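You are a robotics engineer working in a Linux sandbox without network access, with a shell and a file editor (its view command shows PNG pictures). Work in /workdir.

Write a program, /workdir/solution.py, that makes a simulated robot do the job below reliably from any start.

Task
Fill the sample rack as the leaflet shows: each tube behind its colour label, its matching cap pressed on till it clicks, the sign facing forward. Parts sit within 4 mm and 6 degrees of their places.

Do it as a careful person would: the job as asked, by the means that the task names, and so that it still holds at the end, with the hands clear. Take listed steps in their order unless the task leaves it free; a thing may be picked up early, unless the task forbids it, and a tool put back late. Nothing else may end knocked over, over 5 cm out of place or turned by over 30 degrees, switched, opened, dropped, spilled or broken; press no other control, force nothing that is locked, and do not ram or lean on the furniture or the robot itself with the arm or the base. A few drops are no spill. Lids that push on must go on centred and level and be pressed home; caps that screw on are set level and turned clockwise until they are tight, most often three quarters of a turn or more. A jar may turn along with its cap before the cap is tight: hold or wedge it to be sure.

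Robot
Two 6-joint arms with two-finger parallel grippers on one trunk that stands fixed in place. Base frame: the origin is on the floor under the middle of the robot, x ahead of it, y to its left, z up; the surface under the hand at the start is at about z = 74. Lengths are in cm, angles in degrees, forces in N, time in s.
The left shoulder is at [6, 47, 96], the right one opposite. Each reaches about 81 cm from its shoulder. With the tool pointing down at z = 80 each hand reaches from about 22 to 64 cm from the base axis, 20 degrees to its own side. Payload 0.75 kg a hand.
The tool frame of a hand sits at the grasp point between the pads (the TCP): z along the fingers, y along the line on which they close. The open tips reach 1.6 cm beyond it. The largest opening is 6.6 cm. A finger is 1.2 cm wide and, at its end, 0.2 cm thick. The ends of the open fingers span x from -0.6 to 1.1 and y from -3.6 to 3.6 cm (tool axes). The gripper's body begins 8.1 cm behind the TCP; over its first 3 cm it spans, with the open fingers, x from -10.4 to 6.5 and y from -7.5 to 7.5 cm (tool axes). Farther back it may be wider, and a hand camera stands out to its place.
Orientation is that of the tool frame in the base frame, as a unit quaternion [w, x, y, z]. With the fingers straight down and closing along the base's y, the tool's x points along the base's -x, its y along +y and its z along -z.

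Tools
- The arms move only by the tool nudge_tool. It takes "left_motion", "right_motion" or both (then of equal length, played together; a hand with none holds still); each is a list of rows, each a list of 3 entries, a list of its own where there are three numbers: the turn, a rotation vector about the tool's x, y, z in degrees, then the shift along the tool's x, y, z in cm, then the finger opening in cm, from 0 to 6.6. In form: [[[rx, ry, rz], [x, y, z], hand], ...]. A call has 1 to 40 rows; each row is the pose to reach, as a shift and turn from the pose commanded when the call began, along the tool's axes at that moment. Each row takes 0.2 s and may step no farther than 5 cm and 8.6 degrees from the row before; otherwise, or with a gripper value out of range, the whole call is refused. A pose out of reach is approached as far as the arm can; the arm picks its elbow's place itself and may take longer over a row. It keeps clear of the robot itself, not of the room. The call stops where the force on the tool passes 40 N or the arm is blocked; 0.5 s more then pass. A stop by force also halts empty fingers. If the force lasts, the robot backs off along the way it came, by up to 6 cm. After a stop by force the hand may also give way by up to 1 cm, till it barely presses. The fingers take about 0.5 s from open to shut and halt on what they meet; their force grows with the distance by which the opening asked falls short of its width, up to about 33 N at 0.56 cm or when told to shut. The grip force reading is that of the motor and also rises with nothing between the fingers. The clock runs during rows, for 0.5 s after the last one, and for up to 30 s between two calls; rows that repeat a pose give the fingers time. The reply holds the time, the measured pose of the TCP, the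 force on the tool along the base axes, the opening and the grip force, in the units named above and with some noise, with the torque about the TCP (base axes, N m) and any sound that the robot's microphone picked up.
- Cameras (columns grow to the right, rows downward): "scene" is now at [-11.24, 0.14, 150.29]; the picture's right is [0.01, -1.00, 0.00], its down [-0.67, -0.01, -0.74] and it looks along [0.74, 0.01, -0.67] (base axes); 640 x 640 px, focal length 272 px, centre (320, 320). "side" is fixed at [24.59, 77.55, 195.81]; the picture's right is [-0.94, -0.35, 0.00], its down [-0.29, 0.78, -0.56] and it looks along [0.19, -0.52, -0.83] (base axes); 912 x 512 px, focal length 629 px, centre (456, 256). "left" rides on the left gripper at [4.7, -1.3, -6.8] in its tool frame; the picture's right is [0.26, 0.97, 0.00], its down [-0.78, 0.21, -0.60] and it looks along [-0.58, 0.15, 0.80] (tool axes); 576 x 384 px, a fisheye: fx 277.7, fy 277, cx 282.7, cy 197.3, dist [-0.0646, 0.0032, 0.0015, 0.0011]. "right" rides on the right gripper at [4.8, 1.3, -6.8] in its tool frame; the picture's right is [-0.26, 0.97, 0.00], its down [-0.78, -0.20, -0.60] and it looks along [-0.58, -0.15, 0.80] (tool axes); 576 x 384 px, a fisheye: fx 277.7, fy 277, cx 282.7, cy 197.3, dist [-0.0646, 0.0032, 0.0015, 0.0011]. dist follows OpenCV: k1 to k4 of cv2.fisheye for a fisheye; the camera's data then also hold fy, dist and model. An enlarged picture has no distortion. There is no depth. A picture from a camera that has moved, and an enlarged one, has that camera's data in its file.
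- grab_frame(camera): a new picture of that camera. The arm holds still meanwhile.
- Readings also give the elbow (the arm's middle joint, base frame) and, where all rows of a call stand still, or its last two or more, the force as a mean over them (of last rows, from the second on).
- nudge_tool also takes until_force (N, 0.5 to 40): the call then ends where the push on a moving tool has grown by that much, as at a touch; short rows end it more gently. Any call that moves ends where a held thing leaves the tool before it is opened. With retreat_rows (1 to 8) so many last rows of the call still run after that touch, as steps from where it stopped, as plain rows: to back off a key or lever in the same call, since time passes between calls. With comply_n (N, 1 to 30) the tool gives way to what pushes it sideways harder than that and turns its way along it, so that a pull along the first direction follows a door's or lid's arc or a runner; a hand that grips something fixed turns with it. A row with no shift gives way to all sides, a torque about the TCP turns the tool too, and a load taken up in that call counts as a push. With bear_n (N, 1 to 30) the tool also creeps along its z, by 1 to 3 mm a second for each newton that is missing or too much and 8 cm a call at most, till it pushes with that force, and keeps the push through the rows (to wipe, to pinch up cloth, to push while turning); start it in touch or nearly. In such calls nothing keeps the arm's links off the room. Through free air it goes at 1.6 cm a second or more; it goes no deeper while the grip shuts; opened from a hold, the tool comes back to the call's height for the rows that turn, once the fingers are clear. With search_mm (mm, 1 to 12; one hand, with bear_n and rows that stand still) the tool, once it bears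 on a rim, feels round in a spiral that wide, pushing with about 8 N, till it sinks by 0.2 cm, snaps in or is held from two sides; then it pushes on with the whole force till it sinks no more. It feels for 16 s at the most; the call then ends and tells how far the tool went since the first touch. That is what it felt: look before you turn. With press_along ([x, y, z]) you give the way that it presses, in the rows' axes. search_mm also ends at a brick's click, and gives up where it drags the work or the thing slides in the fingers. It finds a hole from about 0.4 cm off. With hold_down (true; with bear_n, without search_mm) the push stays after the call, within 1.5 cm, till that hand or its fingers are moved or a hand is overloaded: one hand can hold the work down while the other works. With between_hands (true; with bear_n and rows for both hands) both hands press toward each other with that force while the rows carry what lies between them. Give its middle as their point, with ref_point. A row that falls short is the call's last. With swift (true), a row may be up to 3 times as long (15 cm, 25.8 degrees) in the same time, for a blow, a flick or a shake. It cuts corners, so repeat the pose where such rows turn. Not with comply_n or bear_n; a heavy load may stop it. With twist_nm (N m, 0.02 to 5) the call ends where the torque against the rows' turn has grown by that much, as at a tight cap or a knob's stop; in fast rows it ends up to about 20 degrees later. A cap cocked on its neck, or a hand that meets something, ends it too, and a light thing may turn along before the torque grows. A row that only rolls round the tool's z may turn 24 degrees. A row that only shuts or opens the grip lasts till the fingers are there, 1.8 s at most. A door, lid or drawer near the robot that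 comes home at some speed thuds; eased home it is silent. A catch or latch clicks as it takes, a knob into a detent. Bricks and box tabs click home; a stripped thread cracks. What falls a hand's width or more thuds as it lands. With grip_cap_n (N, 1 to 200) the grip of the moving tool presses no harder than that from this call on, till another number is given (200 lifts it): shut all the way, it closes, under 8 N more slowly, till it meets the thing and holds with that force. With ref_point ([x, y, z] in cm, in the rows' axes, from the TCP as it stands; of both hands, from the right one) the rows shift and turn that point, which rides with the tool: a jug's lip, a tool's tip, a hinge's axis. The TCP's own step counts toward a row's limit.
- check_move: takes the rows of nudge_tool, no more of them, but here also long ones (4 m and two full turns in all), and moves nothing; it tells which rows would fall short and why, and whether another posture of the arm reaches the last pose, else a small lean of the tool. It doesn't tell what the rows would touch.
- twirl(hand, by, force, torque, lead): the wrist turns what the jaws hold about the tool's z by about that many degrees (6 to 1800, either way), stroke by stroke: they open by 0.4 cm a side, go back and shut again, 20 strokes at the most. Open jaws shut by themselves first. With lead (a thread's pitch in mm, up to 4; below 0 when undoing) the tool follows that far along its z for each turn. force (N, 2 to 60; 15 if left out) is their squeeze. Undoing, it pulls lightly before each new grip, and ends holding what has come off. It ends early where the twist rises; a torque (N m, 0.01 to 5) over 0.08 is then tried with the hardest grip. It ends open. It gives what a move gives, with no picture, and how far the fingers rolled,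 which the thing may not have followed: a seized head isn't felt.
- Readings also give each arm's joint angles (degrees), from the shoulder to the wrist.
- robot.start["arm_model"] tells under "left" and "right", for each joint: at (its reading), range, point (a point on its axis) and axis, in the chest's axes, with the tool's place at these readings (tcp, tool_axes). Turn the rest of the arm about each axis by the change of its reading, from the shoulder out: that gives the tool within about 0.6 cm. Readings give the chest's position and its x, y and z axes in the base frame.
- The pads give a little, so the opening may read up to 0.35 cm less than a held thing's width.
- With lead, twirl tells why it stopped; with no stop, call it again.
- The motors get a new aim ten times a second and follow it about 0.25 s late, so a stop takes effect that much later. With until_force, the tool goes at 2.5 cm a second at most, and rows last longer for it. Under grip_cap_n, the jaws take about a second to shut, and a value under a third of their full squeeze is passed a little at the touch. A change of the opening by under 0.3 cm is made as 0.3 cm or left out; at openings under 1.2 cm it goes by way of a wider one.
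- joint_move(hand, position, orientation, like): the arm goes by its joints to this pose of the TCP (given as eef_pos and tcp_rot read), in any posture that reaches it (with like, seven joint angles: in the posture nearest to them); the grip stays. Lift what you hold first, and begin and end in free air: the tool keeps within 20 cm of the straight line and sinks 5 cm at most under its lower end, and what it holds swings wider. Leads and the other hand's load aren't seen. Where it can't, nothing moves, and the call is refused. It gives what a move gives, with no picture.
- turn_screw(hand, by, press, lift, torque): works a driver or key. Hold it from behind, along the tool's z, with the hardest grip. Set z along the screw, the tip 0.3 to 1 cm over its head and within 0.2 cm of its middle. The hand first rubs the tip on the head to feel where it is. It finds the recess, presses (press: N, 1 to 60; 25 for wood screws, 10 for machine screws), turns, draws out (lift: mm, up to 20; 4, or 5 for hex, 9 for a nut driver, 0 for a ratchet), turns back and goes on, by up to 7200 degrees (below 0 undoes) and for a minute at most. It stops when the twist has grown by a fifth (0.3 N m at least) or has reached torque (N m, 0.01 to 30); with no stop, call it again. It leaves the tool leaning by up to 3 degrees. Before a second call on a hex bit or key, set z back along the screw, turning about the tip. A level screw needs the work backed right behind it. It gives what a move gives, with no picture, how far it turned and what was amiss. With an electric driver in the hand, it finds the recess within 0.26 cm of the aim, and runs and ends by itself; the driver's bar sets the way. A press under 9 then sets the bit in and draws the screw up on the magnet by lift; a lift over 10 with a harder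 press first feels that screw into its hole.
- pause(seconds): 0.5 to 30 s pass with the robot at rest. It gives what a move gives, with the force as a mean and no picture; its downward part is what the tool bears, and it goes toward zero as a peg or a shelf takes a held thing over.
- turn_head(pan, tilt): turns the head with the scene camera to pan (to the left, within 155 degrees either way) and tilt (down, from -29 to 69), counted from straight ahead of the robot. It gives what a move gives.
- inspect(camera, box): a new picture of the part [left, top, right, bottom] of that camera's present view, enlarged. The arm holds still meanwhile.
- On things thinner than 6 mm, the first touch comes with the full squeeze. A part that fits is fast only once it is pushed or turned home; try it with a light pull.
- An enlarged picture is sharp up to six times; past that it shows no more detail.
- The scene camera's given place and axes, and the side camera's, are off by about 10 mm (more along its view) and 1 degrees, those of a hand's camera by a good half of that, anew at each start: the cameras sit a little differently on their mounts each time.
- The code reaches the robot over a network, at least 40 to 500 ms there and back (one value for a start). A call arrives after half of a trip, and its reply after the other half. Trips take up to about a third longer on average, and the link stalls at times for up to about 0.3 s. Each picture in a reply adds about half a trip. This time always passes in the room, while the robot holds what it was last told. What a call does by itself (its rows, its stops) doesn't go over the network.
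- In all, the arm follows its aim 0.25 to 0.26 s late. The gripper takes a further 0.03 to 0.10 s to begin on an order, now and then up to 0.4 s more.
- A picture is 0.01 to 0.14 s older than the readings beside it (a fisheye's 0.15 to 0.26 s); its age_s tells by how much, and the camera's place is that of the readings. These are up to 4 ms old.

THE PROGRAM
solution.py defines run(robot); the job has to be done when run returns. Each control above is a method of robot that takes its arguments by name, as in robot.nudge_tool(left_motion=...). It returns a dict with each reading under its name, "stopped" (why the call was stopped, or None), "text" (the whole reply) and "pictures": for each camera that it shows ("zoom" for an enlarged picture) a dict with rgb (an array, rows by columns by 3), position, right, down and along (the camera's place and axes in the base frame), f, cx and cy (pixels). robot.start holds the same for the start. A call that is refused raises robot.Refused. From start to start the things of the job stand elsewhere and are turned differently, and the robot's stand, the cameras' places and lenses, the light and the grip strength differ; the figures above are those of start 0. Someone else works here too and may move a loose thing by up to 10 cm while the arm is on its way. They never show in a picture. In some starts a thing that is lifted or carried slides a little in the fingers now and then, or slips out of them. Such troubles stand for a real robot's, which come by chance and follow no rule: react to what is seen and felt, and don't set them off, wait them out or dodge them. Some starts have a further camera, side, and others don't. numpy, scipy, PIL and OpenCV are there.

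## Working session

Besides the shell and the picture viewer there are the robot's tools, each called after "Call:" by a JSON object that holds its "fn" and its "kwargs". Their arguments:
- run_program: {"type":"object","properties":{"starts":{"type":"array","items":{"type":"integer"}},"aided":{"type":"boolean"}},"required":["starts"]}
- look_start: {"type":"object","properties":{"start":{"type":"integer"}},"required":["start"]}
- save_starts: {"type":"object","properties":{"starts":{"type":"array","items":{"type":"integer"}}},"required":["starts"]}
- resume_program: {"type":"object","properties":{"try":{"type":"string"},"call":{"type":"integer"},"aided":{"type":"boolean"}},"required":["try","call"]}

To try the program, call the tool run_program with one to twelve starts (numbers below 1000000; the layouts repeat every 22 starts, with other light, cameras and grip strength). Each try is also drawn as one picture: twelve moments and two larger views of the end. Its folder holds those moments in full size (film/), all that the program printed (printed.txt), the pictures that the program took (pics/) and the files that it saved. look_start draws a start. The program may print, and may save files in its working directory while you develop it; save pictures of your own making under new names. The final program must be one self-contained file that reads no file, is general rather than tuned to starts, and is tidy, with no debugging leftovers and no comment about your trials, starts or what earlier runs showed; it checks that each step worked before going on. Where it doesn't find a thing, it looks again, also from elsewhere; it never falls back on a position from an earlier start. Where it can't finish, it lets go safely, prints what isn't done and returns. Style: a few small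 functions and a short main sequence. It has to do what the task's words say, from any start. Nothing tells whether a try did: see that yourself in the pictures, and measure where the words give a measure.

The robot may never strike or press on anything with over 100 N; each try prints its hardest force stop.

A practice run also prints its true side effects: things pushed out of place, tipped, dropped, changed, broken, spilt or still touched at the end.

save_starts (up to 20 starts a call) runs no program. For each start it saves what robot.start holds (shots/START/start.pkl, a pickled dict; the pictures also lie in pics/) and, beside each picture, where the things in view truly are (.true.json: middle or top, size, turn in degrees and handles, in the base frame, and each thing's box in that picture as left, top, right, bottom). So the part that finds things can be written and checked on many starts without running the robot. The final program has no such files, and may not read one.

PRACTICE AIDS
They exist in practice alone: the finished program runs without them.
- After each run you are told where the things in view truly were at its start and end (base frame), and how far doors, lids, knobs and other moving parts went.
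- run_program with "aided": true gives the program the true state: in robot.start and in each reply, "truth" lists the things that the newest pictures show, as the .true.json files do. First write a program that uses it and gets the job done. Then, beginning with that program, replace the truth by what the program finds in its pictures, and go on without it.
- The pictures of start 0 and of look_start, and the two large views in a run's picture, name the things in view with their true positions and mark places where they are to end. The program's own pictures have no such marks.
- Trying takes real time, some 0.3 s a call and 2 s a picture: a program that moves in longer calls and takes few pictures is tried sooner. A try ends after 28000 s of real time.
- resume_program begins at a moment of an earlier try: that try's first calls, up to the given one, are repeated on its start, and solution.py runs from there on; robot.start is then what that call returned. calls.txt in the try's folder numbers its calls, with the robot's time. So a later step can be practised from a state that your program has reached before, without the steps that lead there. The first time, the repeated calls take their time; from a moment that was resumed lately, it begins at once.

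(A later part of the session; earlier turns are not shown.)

```bash
cd /workdir && cat src/h_plan.py src/i_parts.py
```

```text
# ---------------------------------------------------------------- choosing how to take things

GRIPS = {"tube": (7.5, (0.2, 0, 0.3)), "cap": (1.0, (0.3, 0, 1.1))}
OPEN, RELEASE, TIGHT = 5.4, 4.4, 100
TILTS = {22: 0, 30: 0.3, 14: 0.4, 38: 0.8, 46: 1.5, 4: 1.5}


def strain(hand, poses, opening, things):
    """What speaks against working at these poses: near joint limits, a twisted wrist, little room."""
    margin = min(hand.margin(pose) for pose in poses)
    if margin < 1.5:
        return np.inf
    points = np.vstack([apply(pose, hand.points(opening)) for pose in poses])
    room = min([thing.distance(points).min() for thing in things] + [9])
    if room < 0.2 or points[:, 2].min() < TABLE + 0.1:
        return np.inf
    twisted, tight = norm(hand.solve(poses[0])[[3, 5]] / [60, 90]), margin < 4 or room < 0.8
    return twisted ** 2 + (max(28 - margin, 0) / 12) ** 2 + max(2.4 - room, 0) ** 2 + TIGHT * tight


def best_turn(hand, place, hold, opening, things):
    """The least strain with which a part that is held so can stand at a place, and the tool's pose for it."""
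    poses = [place @ frame(turn(Z, spin)) @ inverse(hold) for spin in range(0, 360, 10)]
    strains = [strain(hand, [pose, shift(6 * Z) @ pose], opening, things) for pose in poses]
    return min(strains), poses[np.argmin(strains)]


def hold_for(part, tilt):
    """A part's pose in the tool frame when the fingers take it at this tilt to its axis."""
    height, point = GRIPS[part.kind]
    return shift(point) @ inverse(frame(leaning(0, tilt), height * Z))


def choose_grasp(bench, part, places, things):
    """The hand, the tool's pose and the hold with which to take a part to that hand's place, or None."""
    best, choice = TIGHT, None
    for (tilt, cost), (hand, place) in itertools.product(TILTS.items(), zip(bench.hands, places)):
        if cost < best:
            hold = hold_for(part, tilt)
            taking, grasp = best_turn(hand, part.pose, hold, OPEN, things)
            if cost + taking < best:
                total = cost + taking + best_turn(hand, place, hold, RELEASE, things)[0]
                if total < best:
                    best, choice = total, (hand, grasp, hold)
    return choice


def free_place(bench, hand, part):
    """A bare place on the hand's side of the table, far from everything else."""
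    spots = SPOTS[(abs(SPOTS[:, 0] - 42) < 13) & (abs(hand.sign * SPOTS[:, 1] - 37) < 15)]
    spots = spots[norm((spots - hand.shoulder)[:, :2]) > 29]
    room = np.min([thing.distance(spots + Z) for thing in bench.things(part)], 0)
    for point in bench.keep_free:
        room = np.minimum(room, norm((spots - point)[:, :2]) - 1)
    bare = np.max([sample(blur(view.layers[BARE], 8), view.pixels(spots)) * view.sees(spots) for view in bench.views], 0)
    return shift(spots[np.argmax(np.minimum(room, 12) + 10 * bare - 0.05 * norm(spots - [38, 30 * hand.sign, TABLE]))])


# ---------------------------------------------------------------- tubes and caps

# The lean, and steps of: its share, the way sideways, the height over the rim, the push beyond that.
HOOKS = {"tube": (12, [(1, 0.45, 0.9, 0), (1, 0.45, 0, 0.4), (1, -0.5, 0, 0.5), (0, -0.5, -0.2, 0.5), (0, 0, -2.6, 0.5)]),
         "cap": (20, [(1, -0.55, 1.1, 0), (1, -0.55, 0.1, 0.1), (1, 1.2, 0, 0.2), (0, 1, -0.2, 0.5), (0, 0, -0.8, 0.5)])}


def locate(view, part):
    """Sets a part's place on the table from a close view."""
    guess = align(view, part.outline, part.pose, np.eye(4), [0, 0, 0, span(1.5, 0.25), span(1.5, 0.25), 0], 3)[1]
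    pose, support, _ = fit([view], part.outline, guess, [0, 0, 0, 1, 1, 0], reaches=(6, 4, 3, 2, 2), grain=2)
    trace('locate', part, pose, support)
    part.pose = pose if support > 0.4 else None
    if part.pose is None:
        raise Mishap(f"the {part.name} is not where it was")


def measure_hold(hand):
    """Measures anew how a part sits in the fingers, where it may have slid; gives the view."""
    part, view = hand.load, hand.look()
    pinch, first = shift(GRIPS[part.kind][0] * Z), hand.pose @ hand.first_hold
    turns = span(8, 1) if part.kind == "tube" else 0
    unmoved = align(view, part.outline, first, pinch, [0, span(1, 1), 0, 0, 0, span(0.1, 0.1)], 3)[0]
    score, guess = align(view, part.outline, first, pinch, [0, turns, 0, 0, 0, span(1.3, 0.1) - 0.9], 3)
    pose, support, _ = fit([view], part.outline, guess, [0, 2.5, 0, 0.15, 0, 0.3], pinch, (5, 4, 3, 2, 2, 2), 2)
    moved = support > 0.4 and (part.kind == "cap" or score > unmoved + 4.5)
    hand.hold = inverse(hand.pose) @ pose if moved else hand.first_hold
    trace('hold', hand, pose, support, score - unmoved)
    return view


def check_hold(hand):
    if abs(hand.width - 2 * hand.load.radius + 0.15) > 0.3:
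        raise Mishap(f"the {hand.load.name} is not in the fingers")
    return measure_hold(hand)


def pick(bench, hand, part, grasp, hold):
    aside = shift(-part.pose[:3, 3]) @ grasp
    hand.opening = OPEN
    bench.go_above(hand, grasp)
    view, expected = hand.look(), part.pose
    bench.find_parts([view])
    if part.pose is None or norm(part.pose[:3, 3] - expected[:3, 3]) > 2.5:
        raise Mishap(f"the {part.name} has been moved")
    locate(view, part)
    hand.move(shift(part.pose[:3, 3] + 3.5 * Z) @ aside, 1.5)
    locate(hand.look(), part)
    hand.move(shift(part.pose[:3, 3]) @ aside, 0.5)
    hand.settle(shift(part.pose[:3, 3]) @ aside)
    hand.grip(0)
    hand.load, hand.first_hold = part, hold
    check_hold(hand)
    bench.rise(hand)


def release(bench, hand):
    hand.relax()
    hand.load.pose = shift((hand.pose @ hand.hold)[:3, 3])
    hand.grip(RELEASE)
    hand.load = None
    bench.rise(hand)


def carry(bench, hand, place, things):
    """Brings the held part high above a place; gives its pose at that place."""
    cost, pose = best_turn(hand, place, hand.hold, RELEASE, things)
    if cost == np.inf:
        raise Mishap(f"there is no room to set the {hand.load.name} down")
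    bench.go_above(hand, pose)
    return pose @ hand.hold


def set_down(bench, hand):
    part = hand.load
    place = carry(bench, hand, free_place(bench, hand, part), bench.things())
    measure_hold(hand)
    pose = place @ inverse(hand.hold)
    hand.move(shift(3 * Z) @ pose)
    hand.move(shift(0.6 * Z) @ pose, 1)
    hand.settle(shift(0.6 * Z) @ pose, hand.hold[:3, 3], within=0.25)
    hand.move(shift(-0.4 * hand.softness() * Z) @ pose, 0.25, free=False)
    release(bench, hand)
    part.pose[2, 3] = TABLE


def take(bench, part, places=None, depth=0):
    """Picks a part up so that it can be set at one of two places, one for each hand; first makes room for that."""
    things = bench.things(part, bench.tubes[part.layer] if bench.tubes[part.layer].done else None)
    choice = choose_grasp(bench, part, places or [free_place(bench, hand, part) for hand in bench.hands], things)
    if choice:
        bench.park(*[hand for hand in bench.hands if hand is not choice[0]])
        pick(bench, choice[0], part, *choice[1:])
        return choice[0]
    others = bench.loose([other for other in bench.tubes + bench.caps if other is not part])
    if depth > 3 or not (places or others):
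        raise Mishap(f"the {part.name} is out of reach")
    blocker = part if places else min(others, key=lambda other: other.distance(apply(part.pose, part.hull(2))).min() - other.height)
    set_down(bench, take(bench, blocker, None, depth + 1))
    return take(bench, part, places, depth + 1)


def thread_in(hand, keys, point):
    """Leads a point of the held thing, slowly and in touch, through some poses."""
    tool = shift(-point) @ inverse(hand.hold)
    hand.move(shift(1.5 * Z) @ keys[0] @ tool)
    hand.move(keys[0] @ tool, 1)
    hand.settle(keys[0] @ tool, apply(hand.hold, point))
    trace('hover', hand, keys[-1])
    path = []
    for start, end in zip(keys, keys[1:]):
        change = untwist(inverse(start) @ end)
        count = int(max(norm(change[:3]) / 2, norm(change[3:]) / 0.25)) + 1
        path += [hand.solve(between(start, end, (i + 1) / count) @ tool) for i in range(count)]
    hand.follow(path, free=False)
    trace('in', hand, keys[-1])


def tilt_in(hand, rim, things, firm):
    """Hooks the held tube's edge into, or the cap's over, a rim and rights it; gives what it lacks of its depth."""
    def keys(lean):
        return [rim @ frame(turn(X, share * lean), [0, np.sign(lean) * y, z - firm * push]) for share, y, z, push in steps]

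    def cost(lean):
        poses = [key @ inverse(hand.hold) for key in keys(lean)[:3]]
        return min(strain(hand, poses, hand.width, things), 2 * TIGHT) - abs(lean) - 0.01 * hand.margin(poses[0])

    most, steps = HOOKS[hand.load.kind]
    thread_in(hand, keys(min(most * np.array([1, -1, 0.6, -0.6]), key=cost)), 0 * Z)
    return (hand.pose @ hand.hold)[2, 3] - rim[2, 3] + SEAT_DEPTHS[hand.load.kind]


def press_home(hand, rim):
    """Presses the held cap straight down, harder and harder, till it snaps."""
    x, y, _ = (hand.pose @ hand.hold)[:3, 3]
    for _ in range(12):
        if hand.snapped or hand.reply["stopped"] or hand.reply[hand.side + "_ft_force"][2] > 30:
            break
        hand.push(frame(rim[:3, :3], [x, y, (hand.pose @ hand.hold)[2, 3] - 0.45]) @ inverse(hand.hold))
        trace('press', hand, shift(-1.1 * Z) @ rim)
    return hand.snapped


def check_seated(bench, part):
    if not any(bench.in_place(part, view) for view in itertools.islice(bench.overviews(), 3)):
        raise Mishap(f"the {part.name} is not to be seen in its place")


def place_part(bench, part):
    """Sets a tube into its hole or presses a cap onto its tube."""
    place, depth = shift(apply(bench.rack.pose, part.seat)), SEAT_DEPTHS[part.kind]
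    hand = take(bench, part, [place] * 2)
    things, hand.snapped = bench.things(bench.tubes[part.layer]), False
    for aside, firm in ((-0.1, 1), (-0.3, 1.3), (0.2, 1.3)):
        pose = carry(bench, hand, place, things)
        bench.rack_from(check_hold(hand))
        hand.move(shift(7 * Z) @ pose @ inverse(hand.hold))
        rim = frame(pose[:3, :3], apply(bench.rack_from(check_hold(hand)), part.seat)) @ shift([aside, 0, depth])
        if norm((hand.hold - hand.first_hold)[:3, 3]) > 1.6:
            raise Mishap(f"the {part.name} has slid in the fingers")
        lack = tilt_in(hand, rim, things, firm * hand.softness())
        if hand.snapped or lack < 0.65 and (part.kind == "tube" or press_home(hand, rim)):
            release(bench, hand)
            return check_seated(bench, part)
    raise Mishap(f"the {part.name} does not go home")
```

```bash
cd /workdir && cat src/j_rack.py src/k_sign.py src/z_main.py; cat mk.sh rep.sh; cat dev/tr.py dev/dbg.py
```

```text
# ---------------------------------------------------------------- bringing the rack within reach of both arms

RACK_GOAL = frame(turn(Z, -90), [35.5, -1.5, TABLE])
FRICTION_CENTRE, GYRATION = 1.5j, 15.0
PIN = np.array([0.4, 0, -0.05])
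FENCE = np.array([(x, y, TABLE) for x in (19, 70, 74, 78) for y in span(40, 4)])


def flat(points):
    """Points of the table's plane as complex numbers."""
    return points[..., 0] + 1j * points[..., 1]


def dragged(centre, heading, hole, way, length):
    """The rack's centre and heading after a finger in one of its holes has gone a length along a way."""
    lever = heading * (hole - FRICTION_CENTRE)
    before = np.angle(lever / way)
    after = 2 * np.arctan(np.tan(before / 2) * np.exp(-abs(lever) * length / (GYRATION ** 2 + abs(lever) ** 2)))
    turned = heading * np.exp(1j * (after - before))
    return centre + heading * hole + way * length - turned * hole, turned


def gaps(centre, heading, points):
    local = (flat(points) - centre[..., None]) / heading[..., None]
    return np.maximum(abs(local.real) - 15, abs(local.imag) - 7.3)


def astray(centre, heading):
    return abs(centre - flat(RACK_GOAL[:3, 3])) + 20 * abs(np.angle(heading / flat(RACK_GOAL[:3, 0])))


def rack_at(centre, heading):
    return frame(turn(Z, np.angle(heading, deg=True)), [centre.real, centre.imag, TABLE])


def pins_for(bench, hole):
    """The tool's poses, in the rack's frame, with shut fingers in a hole and the rest of the hand clear."""
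    pins, points = [], bench.hands[0].points(0)
    filled = [bench.rack] + [part for part in bench.tubes + bench.caps if part.done]
    for tilt, spin in itertools.product((0, 8, 16, 24), range(0, 360, 15)):
        pin = frame(leaning(spin, tilt), hole) @ shift(-PIN)
        bulk = apply(bench.rack.pose @ pin, points[points[:, 2] < -1.6])
        pins += [pin] * int(min(thing.distance(bulk).min() for thing in filled) > 0.6)
    return np.array(pins).reshape(-1, 4, 4)


def plan_strokes(bench, pins):
    """A beam search for few strokes that take the rack to its goal: each is a hand, a hole and the rack's poses."""
    compass, lengths = np.exp(1j * np.radians(range(0, 360, 15))), np.r_[0:4, 4:21:2]
    leans = np.array([(flat(-HAND * choice[:, :3, 2])[:, None] / compass).real.max(0, initial=-99) for choice in pins])
    holes, shoulders = flat(HOLES)[:, None, None], flat(np.array([hand.shoulder for hand in bench.hands]))
    fence = np.vstack([FENCE, apply(bench.sign.pose, bench.sign.hull(2.5))[::2], apply(bench.foot.pose, bench.foot.hull())])
    parts = np.array([part.pose[:3, 3] for part in bench.tubes + bench.caps if not part.done]).reshape(-1, 3)
    centres, headings = flat(bench.rack.pose[None, :3, 3]), flat(bench.rack.pose[None, :3, 0])
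    least = np.minimum(gaps(centres, headings, fence)[0] - 0.7, 3)
    plans, costs, moved = [[]], np.zeros(1), gaps(flat(RACK_GOAL[None, :3, 3]), flat(RACK_GOAL[None, :3, 0]), parts) < 6
    for count in range(1, 8):
        centre, heading = dragged(centres[:, None, None, None], headings[:, None, None, None], holes, compass[:, None], lengths)
        toward = (shoulders[:, None, None, None, None] - centre) / heading - holes
        reach = abs(toward) - leans[np.arange(8)[:, None, None], np.int32(np.round(np.angle(toward, deg=True) / 15))]
        allowed = np.logical_and.accumulate((reach < 58) & (gaps(centre, heading, fence) > least).all(-1), -1)
        swept = np.logical_or.accumulate(gaps(centre, heading, parts) < 5, 3) | moved[:, None, None, None]
        cost = costs[:, None, None, None] + 0.05 * lengths + 0.5 * np.maximum.accumulate(reach - 54, -1).clip(0)
        rank = np.where(allowed & (lengths > 0), cost + 1.5 * swept.sum(-1) + astray(centre, heading), np.inf)
        order = np.unravel_index(np.argsort(rank, None)[:min(np.isfinite(rank).sum(), 4000)], rank.shape)
        cells = np.round(centre[order[1:]] / 3) + 100 * np.round(np.angle(heading[order[1:]]) * 6)
        best = tuple(index[np.sort(np.unique(cells, return_index=True)[1])[:24]] for index in order)
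        plans = [plans[b] + [(h, k, list(map(rack_at, centre[b, k, w, :n + 1], heading[b, k, w, :n + 1])))]
                 for h, b, k, w, n in zip(*best)]
        centres, headings, costs, moved = centre[best[1:]], heading[best[1:]], cost[best], swept[best[1:]]
        if not plans or astray(centres, headings).min() < 1.5:
            break
    return plans and plans[np.argmax(astray(centres, headings) < 1.5)]


def choose_stroke(bench):
    """The hand, the tool's pose in the rack's frame and the rack's poses for the next stroke, or None."""
    pins = [pins_for(bench, hole) for hole in HOLES]
    while strokes := plan_strokes(bench, pins):
        index, hole, poses = strokes[0]
        hand, covered = bench.hands[index], lattice([(-15, -7.3, 0), (15, 7.3, 0)], 5)
        bench.keep_free = np.vstack([apply(pose, covered) for *_, way in strokes for pose in way[::2]])
        for end in range(len(poses), 1, -1):
            costs = [strain(hand, [poses[0] @ pin, poses[end - 1] @ pin], 0, [bench.sign]) + (angle(pin[:3, 2], -Z) / 20) ** 2
                     for pin in pins[hole]]
            if min(costs) < TIGHT:
                return hand, pins[hole][np.argmin(costs)], poses[:end]
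        pins[hole] = pins[hole][:0]
    return None


def drag(bench, hand, pin, poses):
    """Sets the shut fingers into a hole and draws the rack through some poses."""
    bench.park(*[other for other in bench.hands if other is not hand])
    hand.opening = 0
    bench.go_above(hand, poses[0] @ pin)
    bench.rack_from(hand.look())
    hand.move(shift(5 * Z) @ poses[0] @ pin)
    rack = bench.rack_from(hand.look())
    path = [shift(apply(rack @ pin, PIN) - apply(poses[0] @ pin, PIN)) @ pose @ pin for pose in poses]
    hand.move(shift(2.2 * Z) @ path[0], 1)
    hand.settle(shift(2.2 * Z) @ path[0], within=0.2)
    hand.move(path[0], 0.5, free=False)
    lack = hand.pose[2, 3] - path[0][2, 3]
    trace('pin', hand, path[0])
    if lack > 0.8:
        raise Mishap("the fingers missed the rack's hole")
    for pose in path[1:] + path[-1:]:
        if hand.push(shift(np.clip(hand.pose[2, 3] - pose[2, 3], 0, 0.7) * Z) @ pose)["stopped"]:
            break
        trace('pin', hand, pose)
    hand.relax()
    bench.set_rack(poses[-1])
    bench.rise(hand)


def stroke(bench, hand, pin, poses):
    """Sets aside a part that is in the rack's way, or else draws the rack one stroke toward its goal."""
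    sweep = np.vstack([apply(pose, bench.rack.hull(2)) for pose in poses])
    bulk = np.vstack([apply(pose @ pin, hand.points(0)) for pose in poses])
    for part in bench.loose(bench.tubes + bench.caps):
        room = part.distance(sweep).min()
        if room < min(3.5, bench.rack.distance(apply(part.pose, part.hull())).min() - 0.5) or part.distance(bulk).min() < 2:
            return set_down(bench, take(bench, part))
    drag(bench, hand, pin, poses)


def bring_rack(bench, within):
    """Looks over the table, and draws the rack toward its goal till it is near enough or can go no nearer."""
    for _ in range(40):
        bench.survey()
        trace('survey', bench)
        choice = astray(flat(bench.rack.pose[:3, 3]), flat(bench.rack.pose[:3, 0])) > within and choose_stroke(bench)
        if not choice:
            return
        stroke(bench, *choice)


# ---------------------------------------------------------------- the sign

FOOT_EDGE, SIGN_BACK, SIGN_THICKNESS = np.array([0, -2, -0.5]), np.array([0, 0.25, 9.5]), 0.5


def sign_grip(hand, x, lean):
    """The tool's pose in the sign's frame, with the fingers over its top edge and leaning along it."""
    return frame(leaning(90 - 90 * hand.sign, lean), [hand.sign * x, 0, 9.5]) @ shift([-0.2, 0, 1.3])


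def tipping_poses(sign, grip, tip, slant):
    """The tool's way round the sign's top edge, tipping it forward with its foot into the grip, and out of the foot."""
    def straddle(share, opening):
        """The far pad lies on the top edge."""
        top = FOOT_EDGE + turn(X, share * tip) @ (SIGN_BACK - FOOT_EDGE)
        axes = turn(X, slant + share * (tip - slant))
        return sign @ frame(axes, top) @ shift([0, -opening / 2, -9.5]) @ grip @ shift((share - 1) * 1.2 * Z)

    cosine, sine = np.cos(np.radians(slant)), np.sin(np.radians(slant))
    gap = (6.6 * cosine - 1.7 * sine - SIGN_THICKNESS) / (1 + cosine)
    poses = [straddle(*step) for step in ((0, 6.6 - 2 * gap), (1 / 3, 4.8), (2 / 3, 3.2), (1, 1.8), (1, SIGN_THICKNESS))]
    return [poses[0] @ shift(-5 * Z), *poses, shift(sign[:3, :3] @ turn(X, tip) @ (2.5 * Z)) @ poses[-1]]


def plan_tipping(bench):
    """The hand, its grip, and the small tip and slant that bring the sign's top edge well within reach."""
    def cost(option):
        hand, x, lean, tip, slant = option
        margin = min(map(hand.margin, tipping_poses(bench.sign.pose, sign_grip(hand, x, lean), tip, slant)))
        return 2 * abs(x) + 0.05 * abs(lean - 20) + 0.4 * tip + 0.1 * slant + 0.3 * max(12 - margin, 0) ** 2

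    best = min(itertools.product(bench.hands, (0, -3, 3), range(-30, 31, 10), range(0, 46, 5), range(20, 57, 6)), key=cost)
    if cost(best) > 75:
        raise Mishap("the sign is out of reach")
    trace('tipping', best[0].side, *best[1:])
    return best[0], sign_grip(*best[:3]), *best[3:]


def take_sign(bench):
    sign, (hand, grip, tip, slant) = bench.sign, plan_tipping(bench)
    above = hand.drawn_in(tipping_poses(sign.pose, grip, tip, slant)[0])
    hand.opening = 6.6
    bench.go_above(hand, above)
    hand.move(above)
    view = hand.look(FINGERS)
    guess = align(view, sign_outline, sign.pose, np.eye(4), [0, 0, span(4, 2), span(1.5, 0.3), span(1.5, 0.3), 0], 3)[1]
    pose, support, _ = fit([view], sign_outline, guess, [0.3, 0.5, 3, 1, 1, 0.3])
    trace('sign', pose, support)
    if support < 0.45:
        raise Mishap("the sign is not where it was")
    for pose, opening in zip(tipping_poses(pose, grip, tip, slant), (6.6, 6.6, 4.8, 3.2, 1.8, 0, 0)):
        hand.opening = opening
        hand.move(hand.drawn_in(pose), 0.7, free=opening > 5)
        trace('tip', hand, pose)
    if hand.width < 0.2:
        raise Mishap("the fingers missed the sign")
    hand.load, hand.hold = sign, inverse(grip)
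    bench.rise(hand)


def sign_in_view(view, guess):
    """The sign's pose as the head sees it, given the plane in which it stands."""
    pinch = shift(8 * Z)
    guess = align(view, sign_outline, guess, pinch, [0, span(16, 2), 0, span(2.4, 0.3), 0, span(2.1, 0.3)], 3)[1]
    pose, support, _ = fit([view], sign_outline, guess, [0, 5, 0, 1, 0, 1], pinch)
    trace('sign', pose, support)
    if support < 0.3:
        raise Mishap("the sign is not to be seen")
    return pose


def bring_sign(bench, hand, place):
    """Carries the sign to 4 cm above a place, and gives the head's view of it."""
    pose = hand.drawn_in(shift(4 * Z) @ place @ inverse(hand.hold))
    bench.go_above(hand, pose)
    hand.move(pose)
    if not 0.2 < hand.width < 0.8:
        raise Mishap("the sign is not in the fingers")
    return bench.head.look(place[:3, 3] + 3 * Z, 22)


def stand_sign(bench, hand):
    """Stands the sign on the table, loose between the fingers."""
    place = frame(turn(Z, -90), [42, 34 * hand.sign, TABLE])
    view = bring_sign(bench, hand, place)
    hand.hold = inverse(hand.pose) @ sign_in_view(view, hand.pose @ hand.hold)
    hand.move(shift(0.8 * Z) @ place @ inverse(hand.hold), 1)
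    hand.move(shift(-0.2 * Z) @ place @ inverse(hand.hold), 0.25, free=False)
    trace('stood', hand, place)
    hand.relax()
    pose = frame(place[:3, :3], [*(hand.pose @ hand.hold)[:2, 3], TABLE])
    hand.grip(1.5)
    return pose


def regrip_sign(bench, hand, grip):
    pose = stand_sign(bench, hand)
    hand.move(pose @ grip, 1)
    hand.settle(pose @ grip, within=0.25)
    hand.grip(0)
    hand.hold = inverse(grip)
    trace('regrip', hand, pose)


def slot_in(hand, seat):
    """Hooks a lower corner of the sign into the slot, slides it to the slot's end, and lowers the rest after it."""
    steps = [(14, 5, 9.2, 0.25, 0.9), (14, 5, 9.2, 0.25, -0.5), (14, 5, 9.2, -0.7, -0.6), (0, 4, 9.2, -0.35, -0.8),
             (0, 4, 10.4, -0.25, -0.9), (0, 4, 10.3, -0.25, -1.6), (0, 0, 10, -0.25, -SLOT_DEPTH - 0.1)]
    end = -hand.sign
    keys = [seat @ frame(turn(X, slant) @ turn(Y, end * dip), [end * x, y, z + SLOT_DEPTH]) for slant, dip, x, y, z in steps]
    thread_in(hand, keys, np.array([10 * end, -0.25, 0]))


def head_on_rack(bench, view, rack):
    """The head's view, with its camera's pose corrected so that the rack stands at the given pose."""
    view.pose = rack @ inverse(bench.rack_from(view)) @ view.pose
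    return view


def sign_seated(bench, rack):
    seat = rack @ shift(SLOT - SLOT_DEPTH * Z)
    view = head_on_rack(bench, bench.head.look(seat[:3, 3] + 3 * Z, 22), rack)
    miss = untwist(inverse(seat) @ sign_in_view(view, seat))
    trace('miss', miss)
    return abs(miss[1]) < 1.2 and norm(miss[3:]) < 0.45


def place_sign(bench):
    bench.survey()
    if not any(hand.load for hand in bench.hands):
        take_sign(bench)
    hand = next(hand for hand in bench.hands if hand.load)
    regrip_sign(bench, hand, sign_grip(hand, -2, 25))
    for _ in range(3):
        view = bring_sign(bench, hand, bench.rack.pose @ shift(SLOT))
        rack = bench.rack_from(hand.look(), 0)
        hand.hold = inverse(hand.pose) @ sign_in_view(head_on_rack(bench, view, rack), hand.pose @ hand.hold)
        trace('signhold', hand)
        slot_in(hand, rack @ shift(SLOT - SLOT_DEPTH * Z))
        if sign_seated(bench, rack):
            hand.relax()
            hand.grip(3)
            if sign_seated(bench, rack):
                hand.load, bench.sign.pose, bench.sign.done = None, bench.rack.pose @ shift(SLOT - SLOT_DEPTH * Z), True
                return bench.rise(hand)
            hand.grip(0)
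    raise Mishap("the sign does not go into its slot")


# ---------------------------------------------------------------- the job

def recover(bench):
    """Sets down a tube or cap that is still held, and lifts the hands clear."""
    for hand in bench.hands:
        hand.relax()
        if hand.load is bench.sign and 0.2 < hand.width < 0.8:
            bench.rise(hand)
            continue
        if hand.load and hand.width > 1:
            bench.rise(hand)
            set_down(bench, hand)
        hand.grip(max(hand.opening, RELEASE) if hand.load else hand.opening)
        hand.load = None
        bench.rise(hand)


def insist(bench, step, *arguments):
    """Does a step, and begins it anew after a mishap; tells whether it came off."""
    for attempt in range(8):
        try:
            if attempt:
                recover(bench)
            trace('step', bench, step, arguments)
            step(bench, *arguments)
            return True
        except (Mishap, ValueError, bench.robot.Refused) as trouble:
            trace('trouble', trouble)
            print(trouble)
    return False


def wake_up(bench):
    for hand in bench.hands:
        hand.anchor()
    bench.park()
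    for hand in bench.hands:
        hand.find_mount()
    bench.calibrate(8)


def set_up_rack(bench):
    bring_rack(bench, 3)
    bench.calibrate(6)
    bench.read_labels()


def add_part(bench, part):
    bring_rack(bench, 5)
    if not part.done:
        place_part(bench, part)


def check_all(bench):
    """Looks over the filled rack; what is not seen in its place no longer counts as done."""
    for cap in bench.caps:
        cap.pose, cap.done = None, False
    bench.survey()
    bench.sign.done = sign_seated(bench, bench.rack.pose)


def fill_rack(bench):
    """The leaflet's order: the back row's tubes, their caps, the front row's tubes, their caps, the sign."""
    parts = sorted(bench.tubes + bench.caps, key=lambda part: (-part.seat[1], part.seat[2], part.seat[0]))
    return (all(part.done or insist(bench, add_part, part) for part in parts)
            and (bench.sign.done or insist(bench, place_sign)) and insist(bench, check_all))


def let_go(bench):
    recover(bench)
    for hand in bench.hands:
        if hand.load:
            stand_sign(bench, hand)
            hand.load = None
    bench.park()


def run(robot):
    bench = Bench(robot)
    things = [*bench.tubes, *bench.caps, bench.sign]
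    if insist(bench, wake_up) and insist(bench, set_up_rack):
        for _ in range(3):
            if not fill_rack(bench):
                break
            if all(thing.done for thing in things):
                return print("The rack is filled.")
    insist(bench, let_go)
    print("Not done:", ", ".join(thing.name for thing in things if not thing.done) or "the last check")
#!/bin/sh
cd /workdir; cat src/*.py dev/dbg.py "$@" > solution.py; python -m py_compile solution.py
#!/bin/sh
# short report of a batch
for d in /workdir/runs/$1_start*; do echo "== $(basename $d) in: $(grep -c ' in ' $d/out.txt) last: $(tail -1 $d/out.txt | cut -c1-60)"; grep '^!!\|Error' $d/out.txt | cut -c1-110 | head -${2:-8}; done
ROBOT=None
def print(*a): say('!!',f'#{ROBOT.n}',*a); builtins.print(*a) if 'Not' in str(a[0]) else None
def tname(p):
    if p.name=='sign': return 'header sign'
    c,k=p.name.split(); return f'{c} button tube' if k=='tube' else f'{c} tube cap'
def tpose(t): return frame(turn(Z,t['yaw']),[*t['centre'][:2],t['foot_top_z'][0]])
def f2(v): return '['+' '.join(f'{x:.2f}' for x in np.ravel(v))+']'
def true_rel(hand,seat):
    """the held part's true foot relative to the true hole, in the seat's axes"""
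    T=ROBOT.truth; t=T.get(tname(hand.load))
    if not t: return ''
    H=apply(tpose(T['sample rack']),hand.load.seat)
    c=np.array(t['centre']); foot=c-(hand.pose@hand.hold)[:3,2]*hand.load.height/2
    return 'true '+f2(seat[:3,:3].T@(foot-H))+f" tilt {t.get('tilt')}"
def trace(tag,*a):
    R=ROBOT; head=f'#{R.n} {tag}'; T=R.truth
    if tag=='step':
        global BENCH; BENCH=a[0]
        LOG[-1]['state']=dump(a[0]); save()
        say(f'#{R.n} ==',a[1].__name__,*[x.name for x in a[2] if hasattr(x,'name')],'play',*[f2((h.play-JOINT_PLAY)[:,1:3]) for h in a[0].hands])
    elif tag=='trouble':
        if not isinstance(a[0],Mishap): say('!! Error',traceback.format_exc())
    elif tag=='seated':
        p,pose,s,seat=a; LOG[-1]['note']=('seated',p.name,pose); t=T.get(tname(p)); say(head,p.name,f2((pose-seat)[:3,3]),f'sup {s:.2f}',t and (t['centre'],t.get('tilt')))
    elif tag=='sign':
        pose,s=a; LOG[-1]['note']=('sign',pose); t=T.get('header sign',{}); say(head,f2(apply(pose,4.75*Z)),f'yaw {bearing(pose[:3,0]):.1f} lean {angle(pose[:3,2],Z):.1f} sup {s:.2f}',t.get('centre'),t.get('yaw'),t.get('tilt'))
    elif tag in('tip','stood','regrip'):
        h,goal=a; t=T.get('header sign',{}); say(head,f2(h.pose[:3,3]-goal[:3,3]) if tag=='tip' else f2((h.pose@h.hold)[:3,3]-goal[:3,3]),h.reply[h.side+'_ft_force'],'w',h.width,t.get('centre'),t.get('yaw'),t.get('tilt'),(h.reply['stopped'] or '')[:70],extra(h.reply)[:60])
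    elif tag=='signhold':
        h=a[0]; G=inverse(h.hold); say(head,f2(G[:3,3]),f'lean {angle(G[:3,2],-Z):.1f}')
    elif tag in('hover','in') and a[0].load.name=='sign':
        h,seat=a; seat=seat@shift([10*h.sign,.25,0]); P=inverse(seat)@h.pose@h.hold; t=T.get('header sign',{}); k=T.get('sample rack',{})
        say(head,f2(untwist(P)),'true',f2(apply(inverse(tpose(k)),t['centre'])-SLOT-2.95*Z) if t and k else '',t.get('tilt'),t.get('yaw'),k.get('centre'),k.get('yaw'),h.reply[h.side+'_ft_force'],(h.reply['stopped'] or '')[:70],extra(h.reply)[:60])
    elif tag=='survey':
        b=a[0]; K=tpose(T['sample rack']) if 'sample rack' in T else b.rack.pose; bad=[]
        for p in b.tubes+b.caps:
            t=T.get(tname(p))
            if t and (norm(p.pose[:2,3]-t['centre'][:2])>2 or (t.get('tilt') or 0)>5): bad.append(f"{p.name} {f2(p.pose[:3,3])} true {t['centre']} tilt {t.get('tilt')}")
        say(head,len(b.views),'rack',f2(b.rack.pose[:2,3]),f'{bearing(b.rack.pose[:3,0]):.1f}','true',f2(K[:2,3]),f'{bearing(K[:3,0]):.0f}',*bad)
    elif tag=='locate':
        p,pose,s=a; t=T.get(tname(p)); LOG[-1]['note']=('locate',p.name,pose)
        say(head,p.name,f2(pose[:2,3]),'moved',f2(pose[:2,3]-p.pose[:2,3]),f'sup {s:.2f}','vs true '+f2(pose[:2,3]-t['centre'][:2]) if t else '')
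    elif tag=='hold':
        h,pose,s=a[:3]; LOG[-1]['note']=('hold',h.load.name,h.hold,pose); t=T.get(tname(h.load)); P=h.pose@h.hold; k=shift(GRIPS[h.load.kind][0]*Z); d=untwist(inverse(h.pose@h.first_hold@k)@pose@k)
        say(head,h.side[0],h.load.name,f'tilt {angle(h.hold[:3,2],-Z):.0f} w {h.width}','fit',f2(d[[1,3,5]]),f'sup {s:.2f} gain {a[3]:.1f}','true-mine '+f2(P[:3,:3].T@(t['centre']-apply(P,h.load.height/2*Z)))+f" tilt {t.get('tilt')} vs {angle(P[:3,2],Z):.0f}" if t else '')
    elif tag=='rack': LOG[-1]['note']=('rack',a[0]); say(head,f2(a[0][:3,3]),f'yaw {bearing(a[0][:3,0]):.1f} lean {angle(a[0][:3,2],Z):.1f} sup {a[1]:.2f}')
    elif tag in('hover','in','press'):
        h,seat=a; seat=frame(seat[:3,:3],[*seat[:2,3],apply(BENCH.rack.pose,h.load.seat)[2]]); P=inverse(seat)@h.pose@h.hold
        say(head,f2(P[:3,3]),f'lean {angle(P[:3,2],Z):.0f}',true_rel(h,seat),h.reply[h.side+'_ft_force'],(h.reply['stopped'] or '')[:70],extra(h.reply)[:60])
    elif tag=='pin':
        h,goal=a; t=T.get('sample rack',{}); say(head,h.side[0],f'tilt {angle(goal[:3,2],-Z):.0f}',f2(h.pose[:3,3]-goal[:3,3]),h.reply[h.side+'_ft_force'],t.get('centre'),t.get('yaw'),t.get('tilt'),(h.reply['stopped'] or '')[:70])
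    else: say(head,*[f2(x) if isinstance(x,np.ndarray) else x for x in a])
def dump(b):
    cp=lambda o,*no:pickle.loads(pickle.dumps({k:v for k,v in vars(o).items() if k not in no}))
    return dict(hands=[{**cp(h,'robot','load','reply','body'),'load':h.load and h.load.name} for h in b.hands],head={**cp(b.head,'robot','whole'),'whole':{**b.head.whole,'rgb':[0]*640}},
        things=[cp(t) for t in [b.rack,b.sign,b.foot,*b.tubes,*b.caps]],rest=cp(b,'hands','head','rack','sign','foot','tubes','caps','views','robot'))
def restore(robot,S):
    b=Bench.__new__(Bench); vars(b).update(S['rest']); b.views=[]; b.robot=robot
    def mk(c,d):
        o=c.__new__(c); vars(o).update(d); return o
    th=[mk(Part if 'kind' in d else Thing,d) for d in S['things']]; b.rack,b.sign,b.foot=th[:3]; b.tubes,b.caps=th[3:11],th[11:]
    b.head=mk(Head,{**S['head'],'robot':robot}); b.hands=[mk(Hand,{**d,'robot':robot}) for d in S['hands']]
    for h in b.hands:
        h.load=next((t for t in th if t.name==h.load),None); h.body=np.vstack([lattice(k,2.2) for k in HAND_BLOCKS+[h.nominal_mount[:3,3]+np.outer([-1.7,1.7],X+Y+Z)]])
        h.reply={'stopped':None,'text':''}; h.adrift=True; h.first_hold=getattr(h,'first_hold',None)
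    return b
STATE=None
def resumed(robot):
    b=restore(robot,STATE)
    if b.tubes[0].seat is None: insist(b,set_up_rack)
    print('Not done' if not fill_rack(b) else 'The rack is filled.')
_run=run
def run(robot):
    global ROBOT
    ROBOT=Spy(robot)
    try: (resumed if STATE else _run)(ROBOT)
    except Exception: say(traceback.format_exc()); builtins.print('CRASH')
    save()


# ---- development only
import pickle, builtins, warnings, time, traceback
warnings.simplefilter('ignore')
np.set_printoptions(precision=2,suppress=True,linewidth=220)
_F=open('out.txt','w'); LOG=[]; KEEP=False
def say(*a): builtins.print(*a,file=_F); _F.flush()
class Spy:
    def __init__(s,robot):
        s._r=robot; s.start=robot.start; s.Refused=robot.Refused; s.n=0; s.truth={}; s._keep('start',{},robot.start)
    def _keep(s,name,kw,r):
        d={k:v for k,v in r.items() if k not in('pictures',)}
        d['call']=name; d['n']=s.n; d['kw']={k:v for k,v in kw.items() if 'motion' not in k}
        d['pictures']={c:{**p,'rgb':cv2.imencode('.png',p['rgb'][...,::-1])[1]} if KEEP else {k:v for k,v in p.items() if k!='rgb'} for c,p in r.get('pictures',{}).items()}
        s.truth.update({t['name']:t for t in r.get('truth',[])})
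        LOG.append(d); s.last=r
    def __getattr__(s,name):
        def f(**kw):
            r=getattr(s._r,name)(**kw); s.n+=1; s._keep(name,kw,r); return r
        return f
def save(): pickle.dump(LOG,open('log.pkl','wb'))
def extra(r):
    known=('time_s','left_','right_','chest','head','left joints','right joints','stops so')
    return ' | '.join(l for l in r['text'].split('\n') if not l.startswith(known))
def show(a,tag,goal=None):
    r=a.reply; e=''
    if goal is not None:
        d=untwist(a.pose@inverse(goal)); e=f'err {a.pose[:3,3]-goal[:3,3]} {d[:3]}'
    say(f"#{a.robot.n} {r['time_s']:.1f} {tag} {a.side[0]}",a.pose[:3,3],e,'u',a.aim-a.joints,'f',np.array(r[a.side+'_ft_force']),'w',a.width,r['stopped'] or '',extra(r))
KNOWN={34.0:0}
CAL={19:([1.23,0.59,-0.2,-4.16,0.26,-0.73],[-0.88,-0.02,-0.54,2.69,0.08,-0.53]),11:([1.54,-0.16,0.36,-3.45,-2.8,-0.15],[-0.58,-0.15,0.04,1.61,-0.08,-0.7]),7:([-0.95,-0.15,-0.44,2.46,0.38,0.16],[-1.18,-0.19,0.46,2.95,-0.29,1.13])}
def setup(robot):
    robot=Spy(robot); A=Arm(robot,'left'),Arm(robot,'right')
    x=robot.truth['sample rack']['centre'][0]; n={53.7:19,56.2:11,54.4:7}[x]
    for a,c in zip(A,CAL[n]):
        a.offset=np.array(c); a.anchor(); a.travel(frame(leaning(0,0),[30,45*a.sign,105]))
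    robot.grab_frame(camera='scene')
    return robot,A
def tr(robot,name):
    t=robot.truth[name]; return t['centre'],t.get('tilt'),t['foot_top_z'],t['yaw']
def rack_pose(robot):
    t=robot.truth['sample rack']; return frame(turn(Z,t['yaw']),[*t['centre'][:2],74])
def zoom(robot,a,box=(90,0,490,240)): return robot.inspect(camera=a.side,box=list(box))
def about(p,R): return shift(p)@frame(R)@shift(-np.array(p))
def scene_zoom(robot,H,h):
    v=robot.start['pictures']['scene']; d=np.array(H)-v['position']; w=[v['cx']+v['f']*d@v['right']/(d@v['along']),v['cy']+v['f']*d@v['down']/(d@v['along'])]
    return robot.inspect(camera='scene',box=[int(w[0]-h),int(w[1]-h),int(w[0]+h),int(w[1]+h)])
_view_init=View.__init__
def _logged_init(self,picture,pose,white=None,hand=None,opening=0):
    _view_init(self,picture,pose,white,hand,opening); self.n=LOG[-1]['n']; LOG[-1]['view']=(pose,self.white,hand,opening)
View.__init__=_logged_init
```

```bash
cd /workdir && cat dev/off.py dev/sub.py q18.py q17.py q14.py q15.py sups.py res.py; ls; ls runs | tail -15
```

```text
import sys,pickle,types,glob,json,time,warnings; sys.path.insert(0,'/workdir/dev'); warnings.simplefilter('ignore')
from layouts import layout
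exec(''.join(open(f).read() for f in sorted(glob.glob('/workdir/src/*.py'))))
np.set_printoptions(precision=2,suppress=True,linewidth=220)
_r=types.SimpleNamespace(start=pickle.load(open('/workdir/shots/0/start.pkl','rb')))
L,R=Arm(_r,'left'),Arm(_r,'right')
def about(p,R): return shift(p)@frame(R)@shift(-np.array(p))
def load(run,rgb=True):
    """log entries that have a picture (after the start), with rgb and the last readings"""
    run=run if '/' in run else '/workdir/runs/'+run
    log=pickle.load(open(run+'/log.pkl','rb')); files=[f for f in sorted(glob.glob(run+'/pics/*.png'),key=lambda f:int(f.split('/')[-1].split('_')[0])) if '/000_' not in f]
    out=[]; last=log[0]; truth={}
    for e in log:
        if 'left_eef_pos' in e: last=e
        truth={**truth,**{t['name']:t for t in e.get('truth',[])}}
        if e['n'] and e['pictures']:
            f=files[len(out)]; p=dict(next(iter(e['pictures'].values()))); p['rgb']=cv2.imread(f)[...,::-1] if rgb else None
            out.append(dict(pic=p,camera=e['kw'].get('camera'),call=e['call'],box=e['kw'].get('box'),reply=last,truth=truth,n=e['n'],file=f,view=e.get('view'),note=e.get('note')))
    return log,out
def tpose(t): return frame(turn(Z,t['yaw']),[*t['centre'][:2],t['foot_top_z'][0]])
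def sketch(v,outline,pose,k=1,col=(0,255,0),im=None):
    if im is None: im=cv2.resize(np.uint8(np.clip(v.rgb[...,::-1]*190,0,255)),None,fx=k,fy=k)
    for u in v.trace(outline,pose,0)[1]: cv2.circle(im,tuple(np.round(((u+.5)*k-.5)*8).astype(int)),6,col,-1,cv2.LINE_AA,3)
    return im
def tile(ims,cols,w,f='/workdir/v/m.png'):
    ims=[cv2.resize(i,(w,w*i.shape[0]//i.shape[1]),interpolation=cv2.INTER_AREA) for i in ims]; ims+=[ims[0]*0]*(-len(ims)%cols)
    cv2.imwrite(f,np.vstack([np.hstack(ims[i:i+cols]) for i in range(0,len(ims),cols)]))
def V(p):
    if p['pic']['rgb'] is None: p['pic']['rgb']=cv2.imread(p['file'])[...,::-1]
    return View(p['pic'],*p['view'])
def trace(*a): pass
class FakeRobot:
    start=_r.start
    def turn_head(s,**k): pass
    def grab_frame(s,**k): return {'pictures':{'scene':None}}
def fake_bench(n):
    b=Bench(FakeRobot()); d=layout(n); b.rack.pose=tpose(d['sample rack']); b.sign.pose=b.foot.pose=tpose(d['header sign'])
    for p in b.tubes+b.caps:
        c,k=p.name.split(); t=d.get(f'{c} button tube' if k=='tube' else f'{c} tube cap')
        p.pose=shift([*t['centre'][:2],74]) if t else shift([33,50*(1 if c=='orange' else -1),74])
    b.views=[types.SimpleNamespace(layers={BARE:np.ones((9,9),np.float32)},pixels=lambda p:p[:,:2]*0,sees=lambda p:1)]
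    return b
def part(name): return Part(*name.split())
def crop(im,v,P,k,half):
    c=((v.pixels(P)+.5)*k).astype(int); im=cv2.copyMakeBorder(im,half,half,half,half,cv2.BORDER_CONSTANT); return im[max(c[1],0):,max(c[0],0):][:2*half,:2*half]
def at(run,n,cache={}):
    if run not in cache: cache[run]=load(run,False)[1]
    return next(p for p in cache[run] if p['n']==n)
def sub(f,*pairs):
    f='/workdir/'+f; s=open(f).read()
    for a,b in zip(pairs[::2],pairs[1::2]):
        assert s.count(a)==1,(f,a,s.count(a))
        s=s.replace(a,b)
    open(f,'w').write(s)
exec(open('dev/off.py').read())
from multiprocessing import Pool
S=pickle.load(open('surveys.pkl','rb')); names=sys.argv[1].split(',')
def job(s):
    b=fake_bench(int(s['run'][9:])%22); b.rack.pose=s['rack']; views=[V(p) for p in s['pics']]; res=[]
    for Q in b.tubes+b.caps:
        c,k=Q.name.split(); t=s['truth'].get(f'{c} button tube' if k=='tube' else f'{c} tube cap')
        if t: Q.pose=shift([*t['centre'][:2],t['foot_top_z'][0]])
        Q.known=t and t['foot_top_z'][0]<74.3 and not t.get('tilt')
    for Q in b.tubes+b.caps:
        if not Q.known or not (names==['all'] or Q.name.split()[0] in names): continue
        alike=[apply(t.pose,t.hull()) for t in b.things(Q) if t in (b.rack,b.foot,b.tubes[Q.layer])]
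        sc=sum(evidence(v,Q,probes(v,Q,SPOTS+Q.height/2*Z,Z),alike) for v in views); d=norm(SPOTS-Q.pose[:3,3])
        res.append((Q.name,sc[d<2].max(),sc[d>6].max(),SPOTS[d>6][sc[d>6].argmax()][:2],s['run'],s['n']))
    return res
R=sum(Pool(8).map(job,S),[])
for nm in sorted({r[0] for r in R}):
    rr=[r for r in R if r[0]==nm]; print(nm,len(rr),'true min %.2f'%min(r[1] for r in rr),'false max %.2f'%max(r[2] for r in rr),*['| %.2f/%.2f %s %s#%d'%(r[1],r[2],r[3].round(0),r[4][9:],r[5]) for r in sorted(rr,key=lambda r:r[1]-r[2])[:4]])
exec(open('dev/off.py').read())
# collect surveys: views + known poses + truth
out=[]
for r in sorted(glob.glob('runs/030_start*')+glob.glob('runs/029_start*')+glob.glob('runs/022_start*')):
    log,P=load(r,False); txt=open(r+'/out.txt').read()
    import re
    ms=re.findall(r'#(\d+) survey 3 rack \[(\S+) (\S+)\] (\S+) true \[(\S+) (\S+)\]',txt)
    ms=[m for m in ms if abs(float(m[1])-float(m[4]))<2]
    for m in ms[:1]+ms[3:14:5]:
        n=int(m[0]); ps=[p for p in P if n-1<=p['n']<=n]
        if len(ps)!=2: continue
        T=ps[-1]['truth']
        out.append(dict(run=r[5:],n=n,pics=[dict(pic=p['pic'],file=p['file'],view=p['view']) for p in ps],rack=frame(turn(Z,float(m[3])),[float(m[1]),float(m[2]),74]),truth=T))
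pickle.dump(out,open('surveys.pkl','wb')); print(len(out))
exec(open('dev/off.py').read())
def mount(v,la,lf,width):
    H=v.hand; v.hand=None
    def E(layer):
        e=finger_outline(width); e[:,9]=layer; return lambda eye:e
    guess=align(v,E(la),H,np.eye(4),[0,0,0,span(1,.1),span(1.2,.1),span(2.1,.15)],2)[1]
    tool,s,_=fit([v],E(lf),guess,np.ones(6)); v.hand=H
    return untwist(inverse(inverse(H)@v.pose)@inverse(tool)@v.pose),s
for r in sorted(glob.glob('runs/030_start*')+glob.glob('runs/029_start*')+glob.glob('runs/02[12]_start*')):
    log,P=load(r,False)
    for side in('left','right'):
        p=[p for p in P if p['camera']==side][0]; v=V(p); w=p['view'][3]
        hsv=cv2.cvtColor(v.rgb,cv2.COLOR_RGB2HSV); v.layers.append(ramp(hsv[...,2],.75,.35))
        a,sa=mount(v,DARK,DARK,w); b,sb=mount(v,len(v.layers)-1,len(v.layers)-1,w); c,sc=mount(v,BLACK,BLACK,w); d,sd=mount(v,BLACK,DARK,w)
        print(r[5:],side[0],'%.2f %.2f %.2f %.2f'%(sa,sb,sc,sd),(b-a)[3:],(c-a)[3:],(d-a)[3:],'rot',norm((b-a)[:3]).round(2))
exec(open('dev/off.py').read())
for r in sorted(glob.glob('runs/030_start*')+glob.glob('runs/029_start*')):
    log,P=load(r,False); st=[e for e in log if 'state' in e]; S=st[0]['state']; K=st[1]['state']['things'][0]['pose']
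    out=[]
    for p in [p for p in P if p['camera'] in('left','right') and p['n']<st[1]['n'] and p['box']==WIDE]:
        v=V(p); ranges = [span(7, 0.7), span(7, 0.7), span(6, 1.5), 0, 0, 0]
        guess = align(v, rack_outline, K, inverse(K) @ v.pose, ranges, 1.5)[1]
        pose, s, _ = fit([v], rack_outline, guess, [5, 5, 5, 3, 3, 3], reaches=(12, 8, 5, 3, 2, 2))
        if s<0.8: out.append(f"{p['camera'][0]}#{p['n']} {s:.2f}/{norm((pose-K)[:3,3]):.1f}")
    print(r[5:],*out)
import sys,re,collections,glob,numpy as np
D=collections.defaultdict(list)
for f in [f for r in sys.argv[1:] for f in glob.glob(f'runs/{r}_start*/out.txt')]:
    for l in open(f):
        m=re.match(r'#(\d+) (locate|hold \w|rack|sign|seated) (\w+ \w+)?.*sup ([\d.]+)',l)
        if m: D[m[2].split()[0],m[3] or ''].append((float(m[4]),f.split('/')[1][9:]+'#'+m[1]))
for kind in ('locate','hold','rack','sign'):
    print(kind,*[f"{k[1]} {min(v)[0]:.2f}({min(v)[1]})" for k,v in sorted(D.items(),key=lambda kv:min(kv[1])) if k[0]==kind][:7],sep=' | ')
"""python res.py RUN CALL [extra.py]: builds a solution.py that goes on from that step"""
import sys,pickle,os,base64,zlib
log=pickle.load(open(f'/workdir/runs/{sys.argv[1]}/log.pkl','rb'))
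S=next(e['state'] for e in log if e['n']==int(sys.argv[2]) and 'state' in e)
open('/tmp/state.py','w').write(f"import base64,zlib\nSTATE=pickle.loads(zlib.decompress(base64.b64decode({base64.b64encode(zlib.compress(pickle.dumps(S)))!r})))\n")
os.system('/workdir/mk.sh dev/tr.py /tmp/state.py '+' '.join(sys.argv[3:]))
__pycache__
a1.py
a2.py
a3.py
a4.py
a5.py
a6.py
a7.py
all_truth.txt
b1.py
b2.py
b3.py
b4.py
b5.py
b6.py
cal.pkl
cal2.pkl
col.pkl
dev
fing.pkl
geo.py
geo2.py
ins.py
m1.py
m10.py
m11.py
m2.py
m3.py
m4.py
m5.py
m6.py
m7.py
m8.py
m9.py
mk.sh
mont.py
obs.pkl
obs2.pkl
p0.py
p1.py
p2.py
p3.py
p4.py
p5.py
p6.py
p7.py
p8.py
pics
q1.py
q10.py
q11.py
q12.py
q13.py
q14.py
q15.py
q16.py
q17.py
q18.py
q2.py
q3.py
q4.py
q5.py
q6.py
q7.py
q8.py
q9.py
r1.py
r2.py
r3.py
r4.py
r5.py
r6.py
r7.py
rep.sh
res.py
runs
shots
solution.py
src
src_021
src_022
src_029
start0
sups.py
surveys.pkl
v
029_start30
029_start31
029_start32
030_start27
030_start33
030_start34
030_start35
030_start36
030_start37
030_start38
030_start39
030_start40
030_start41
030_start42
030_start43
```

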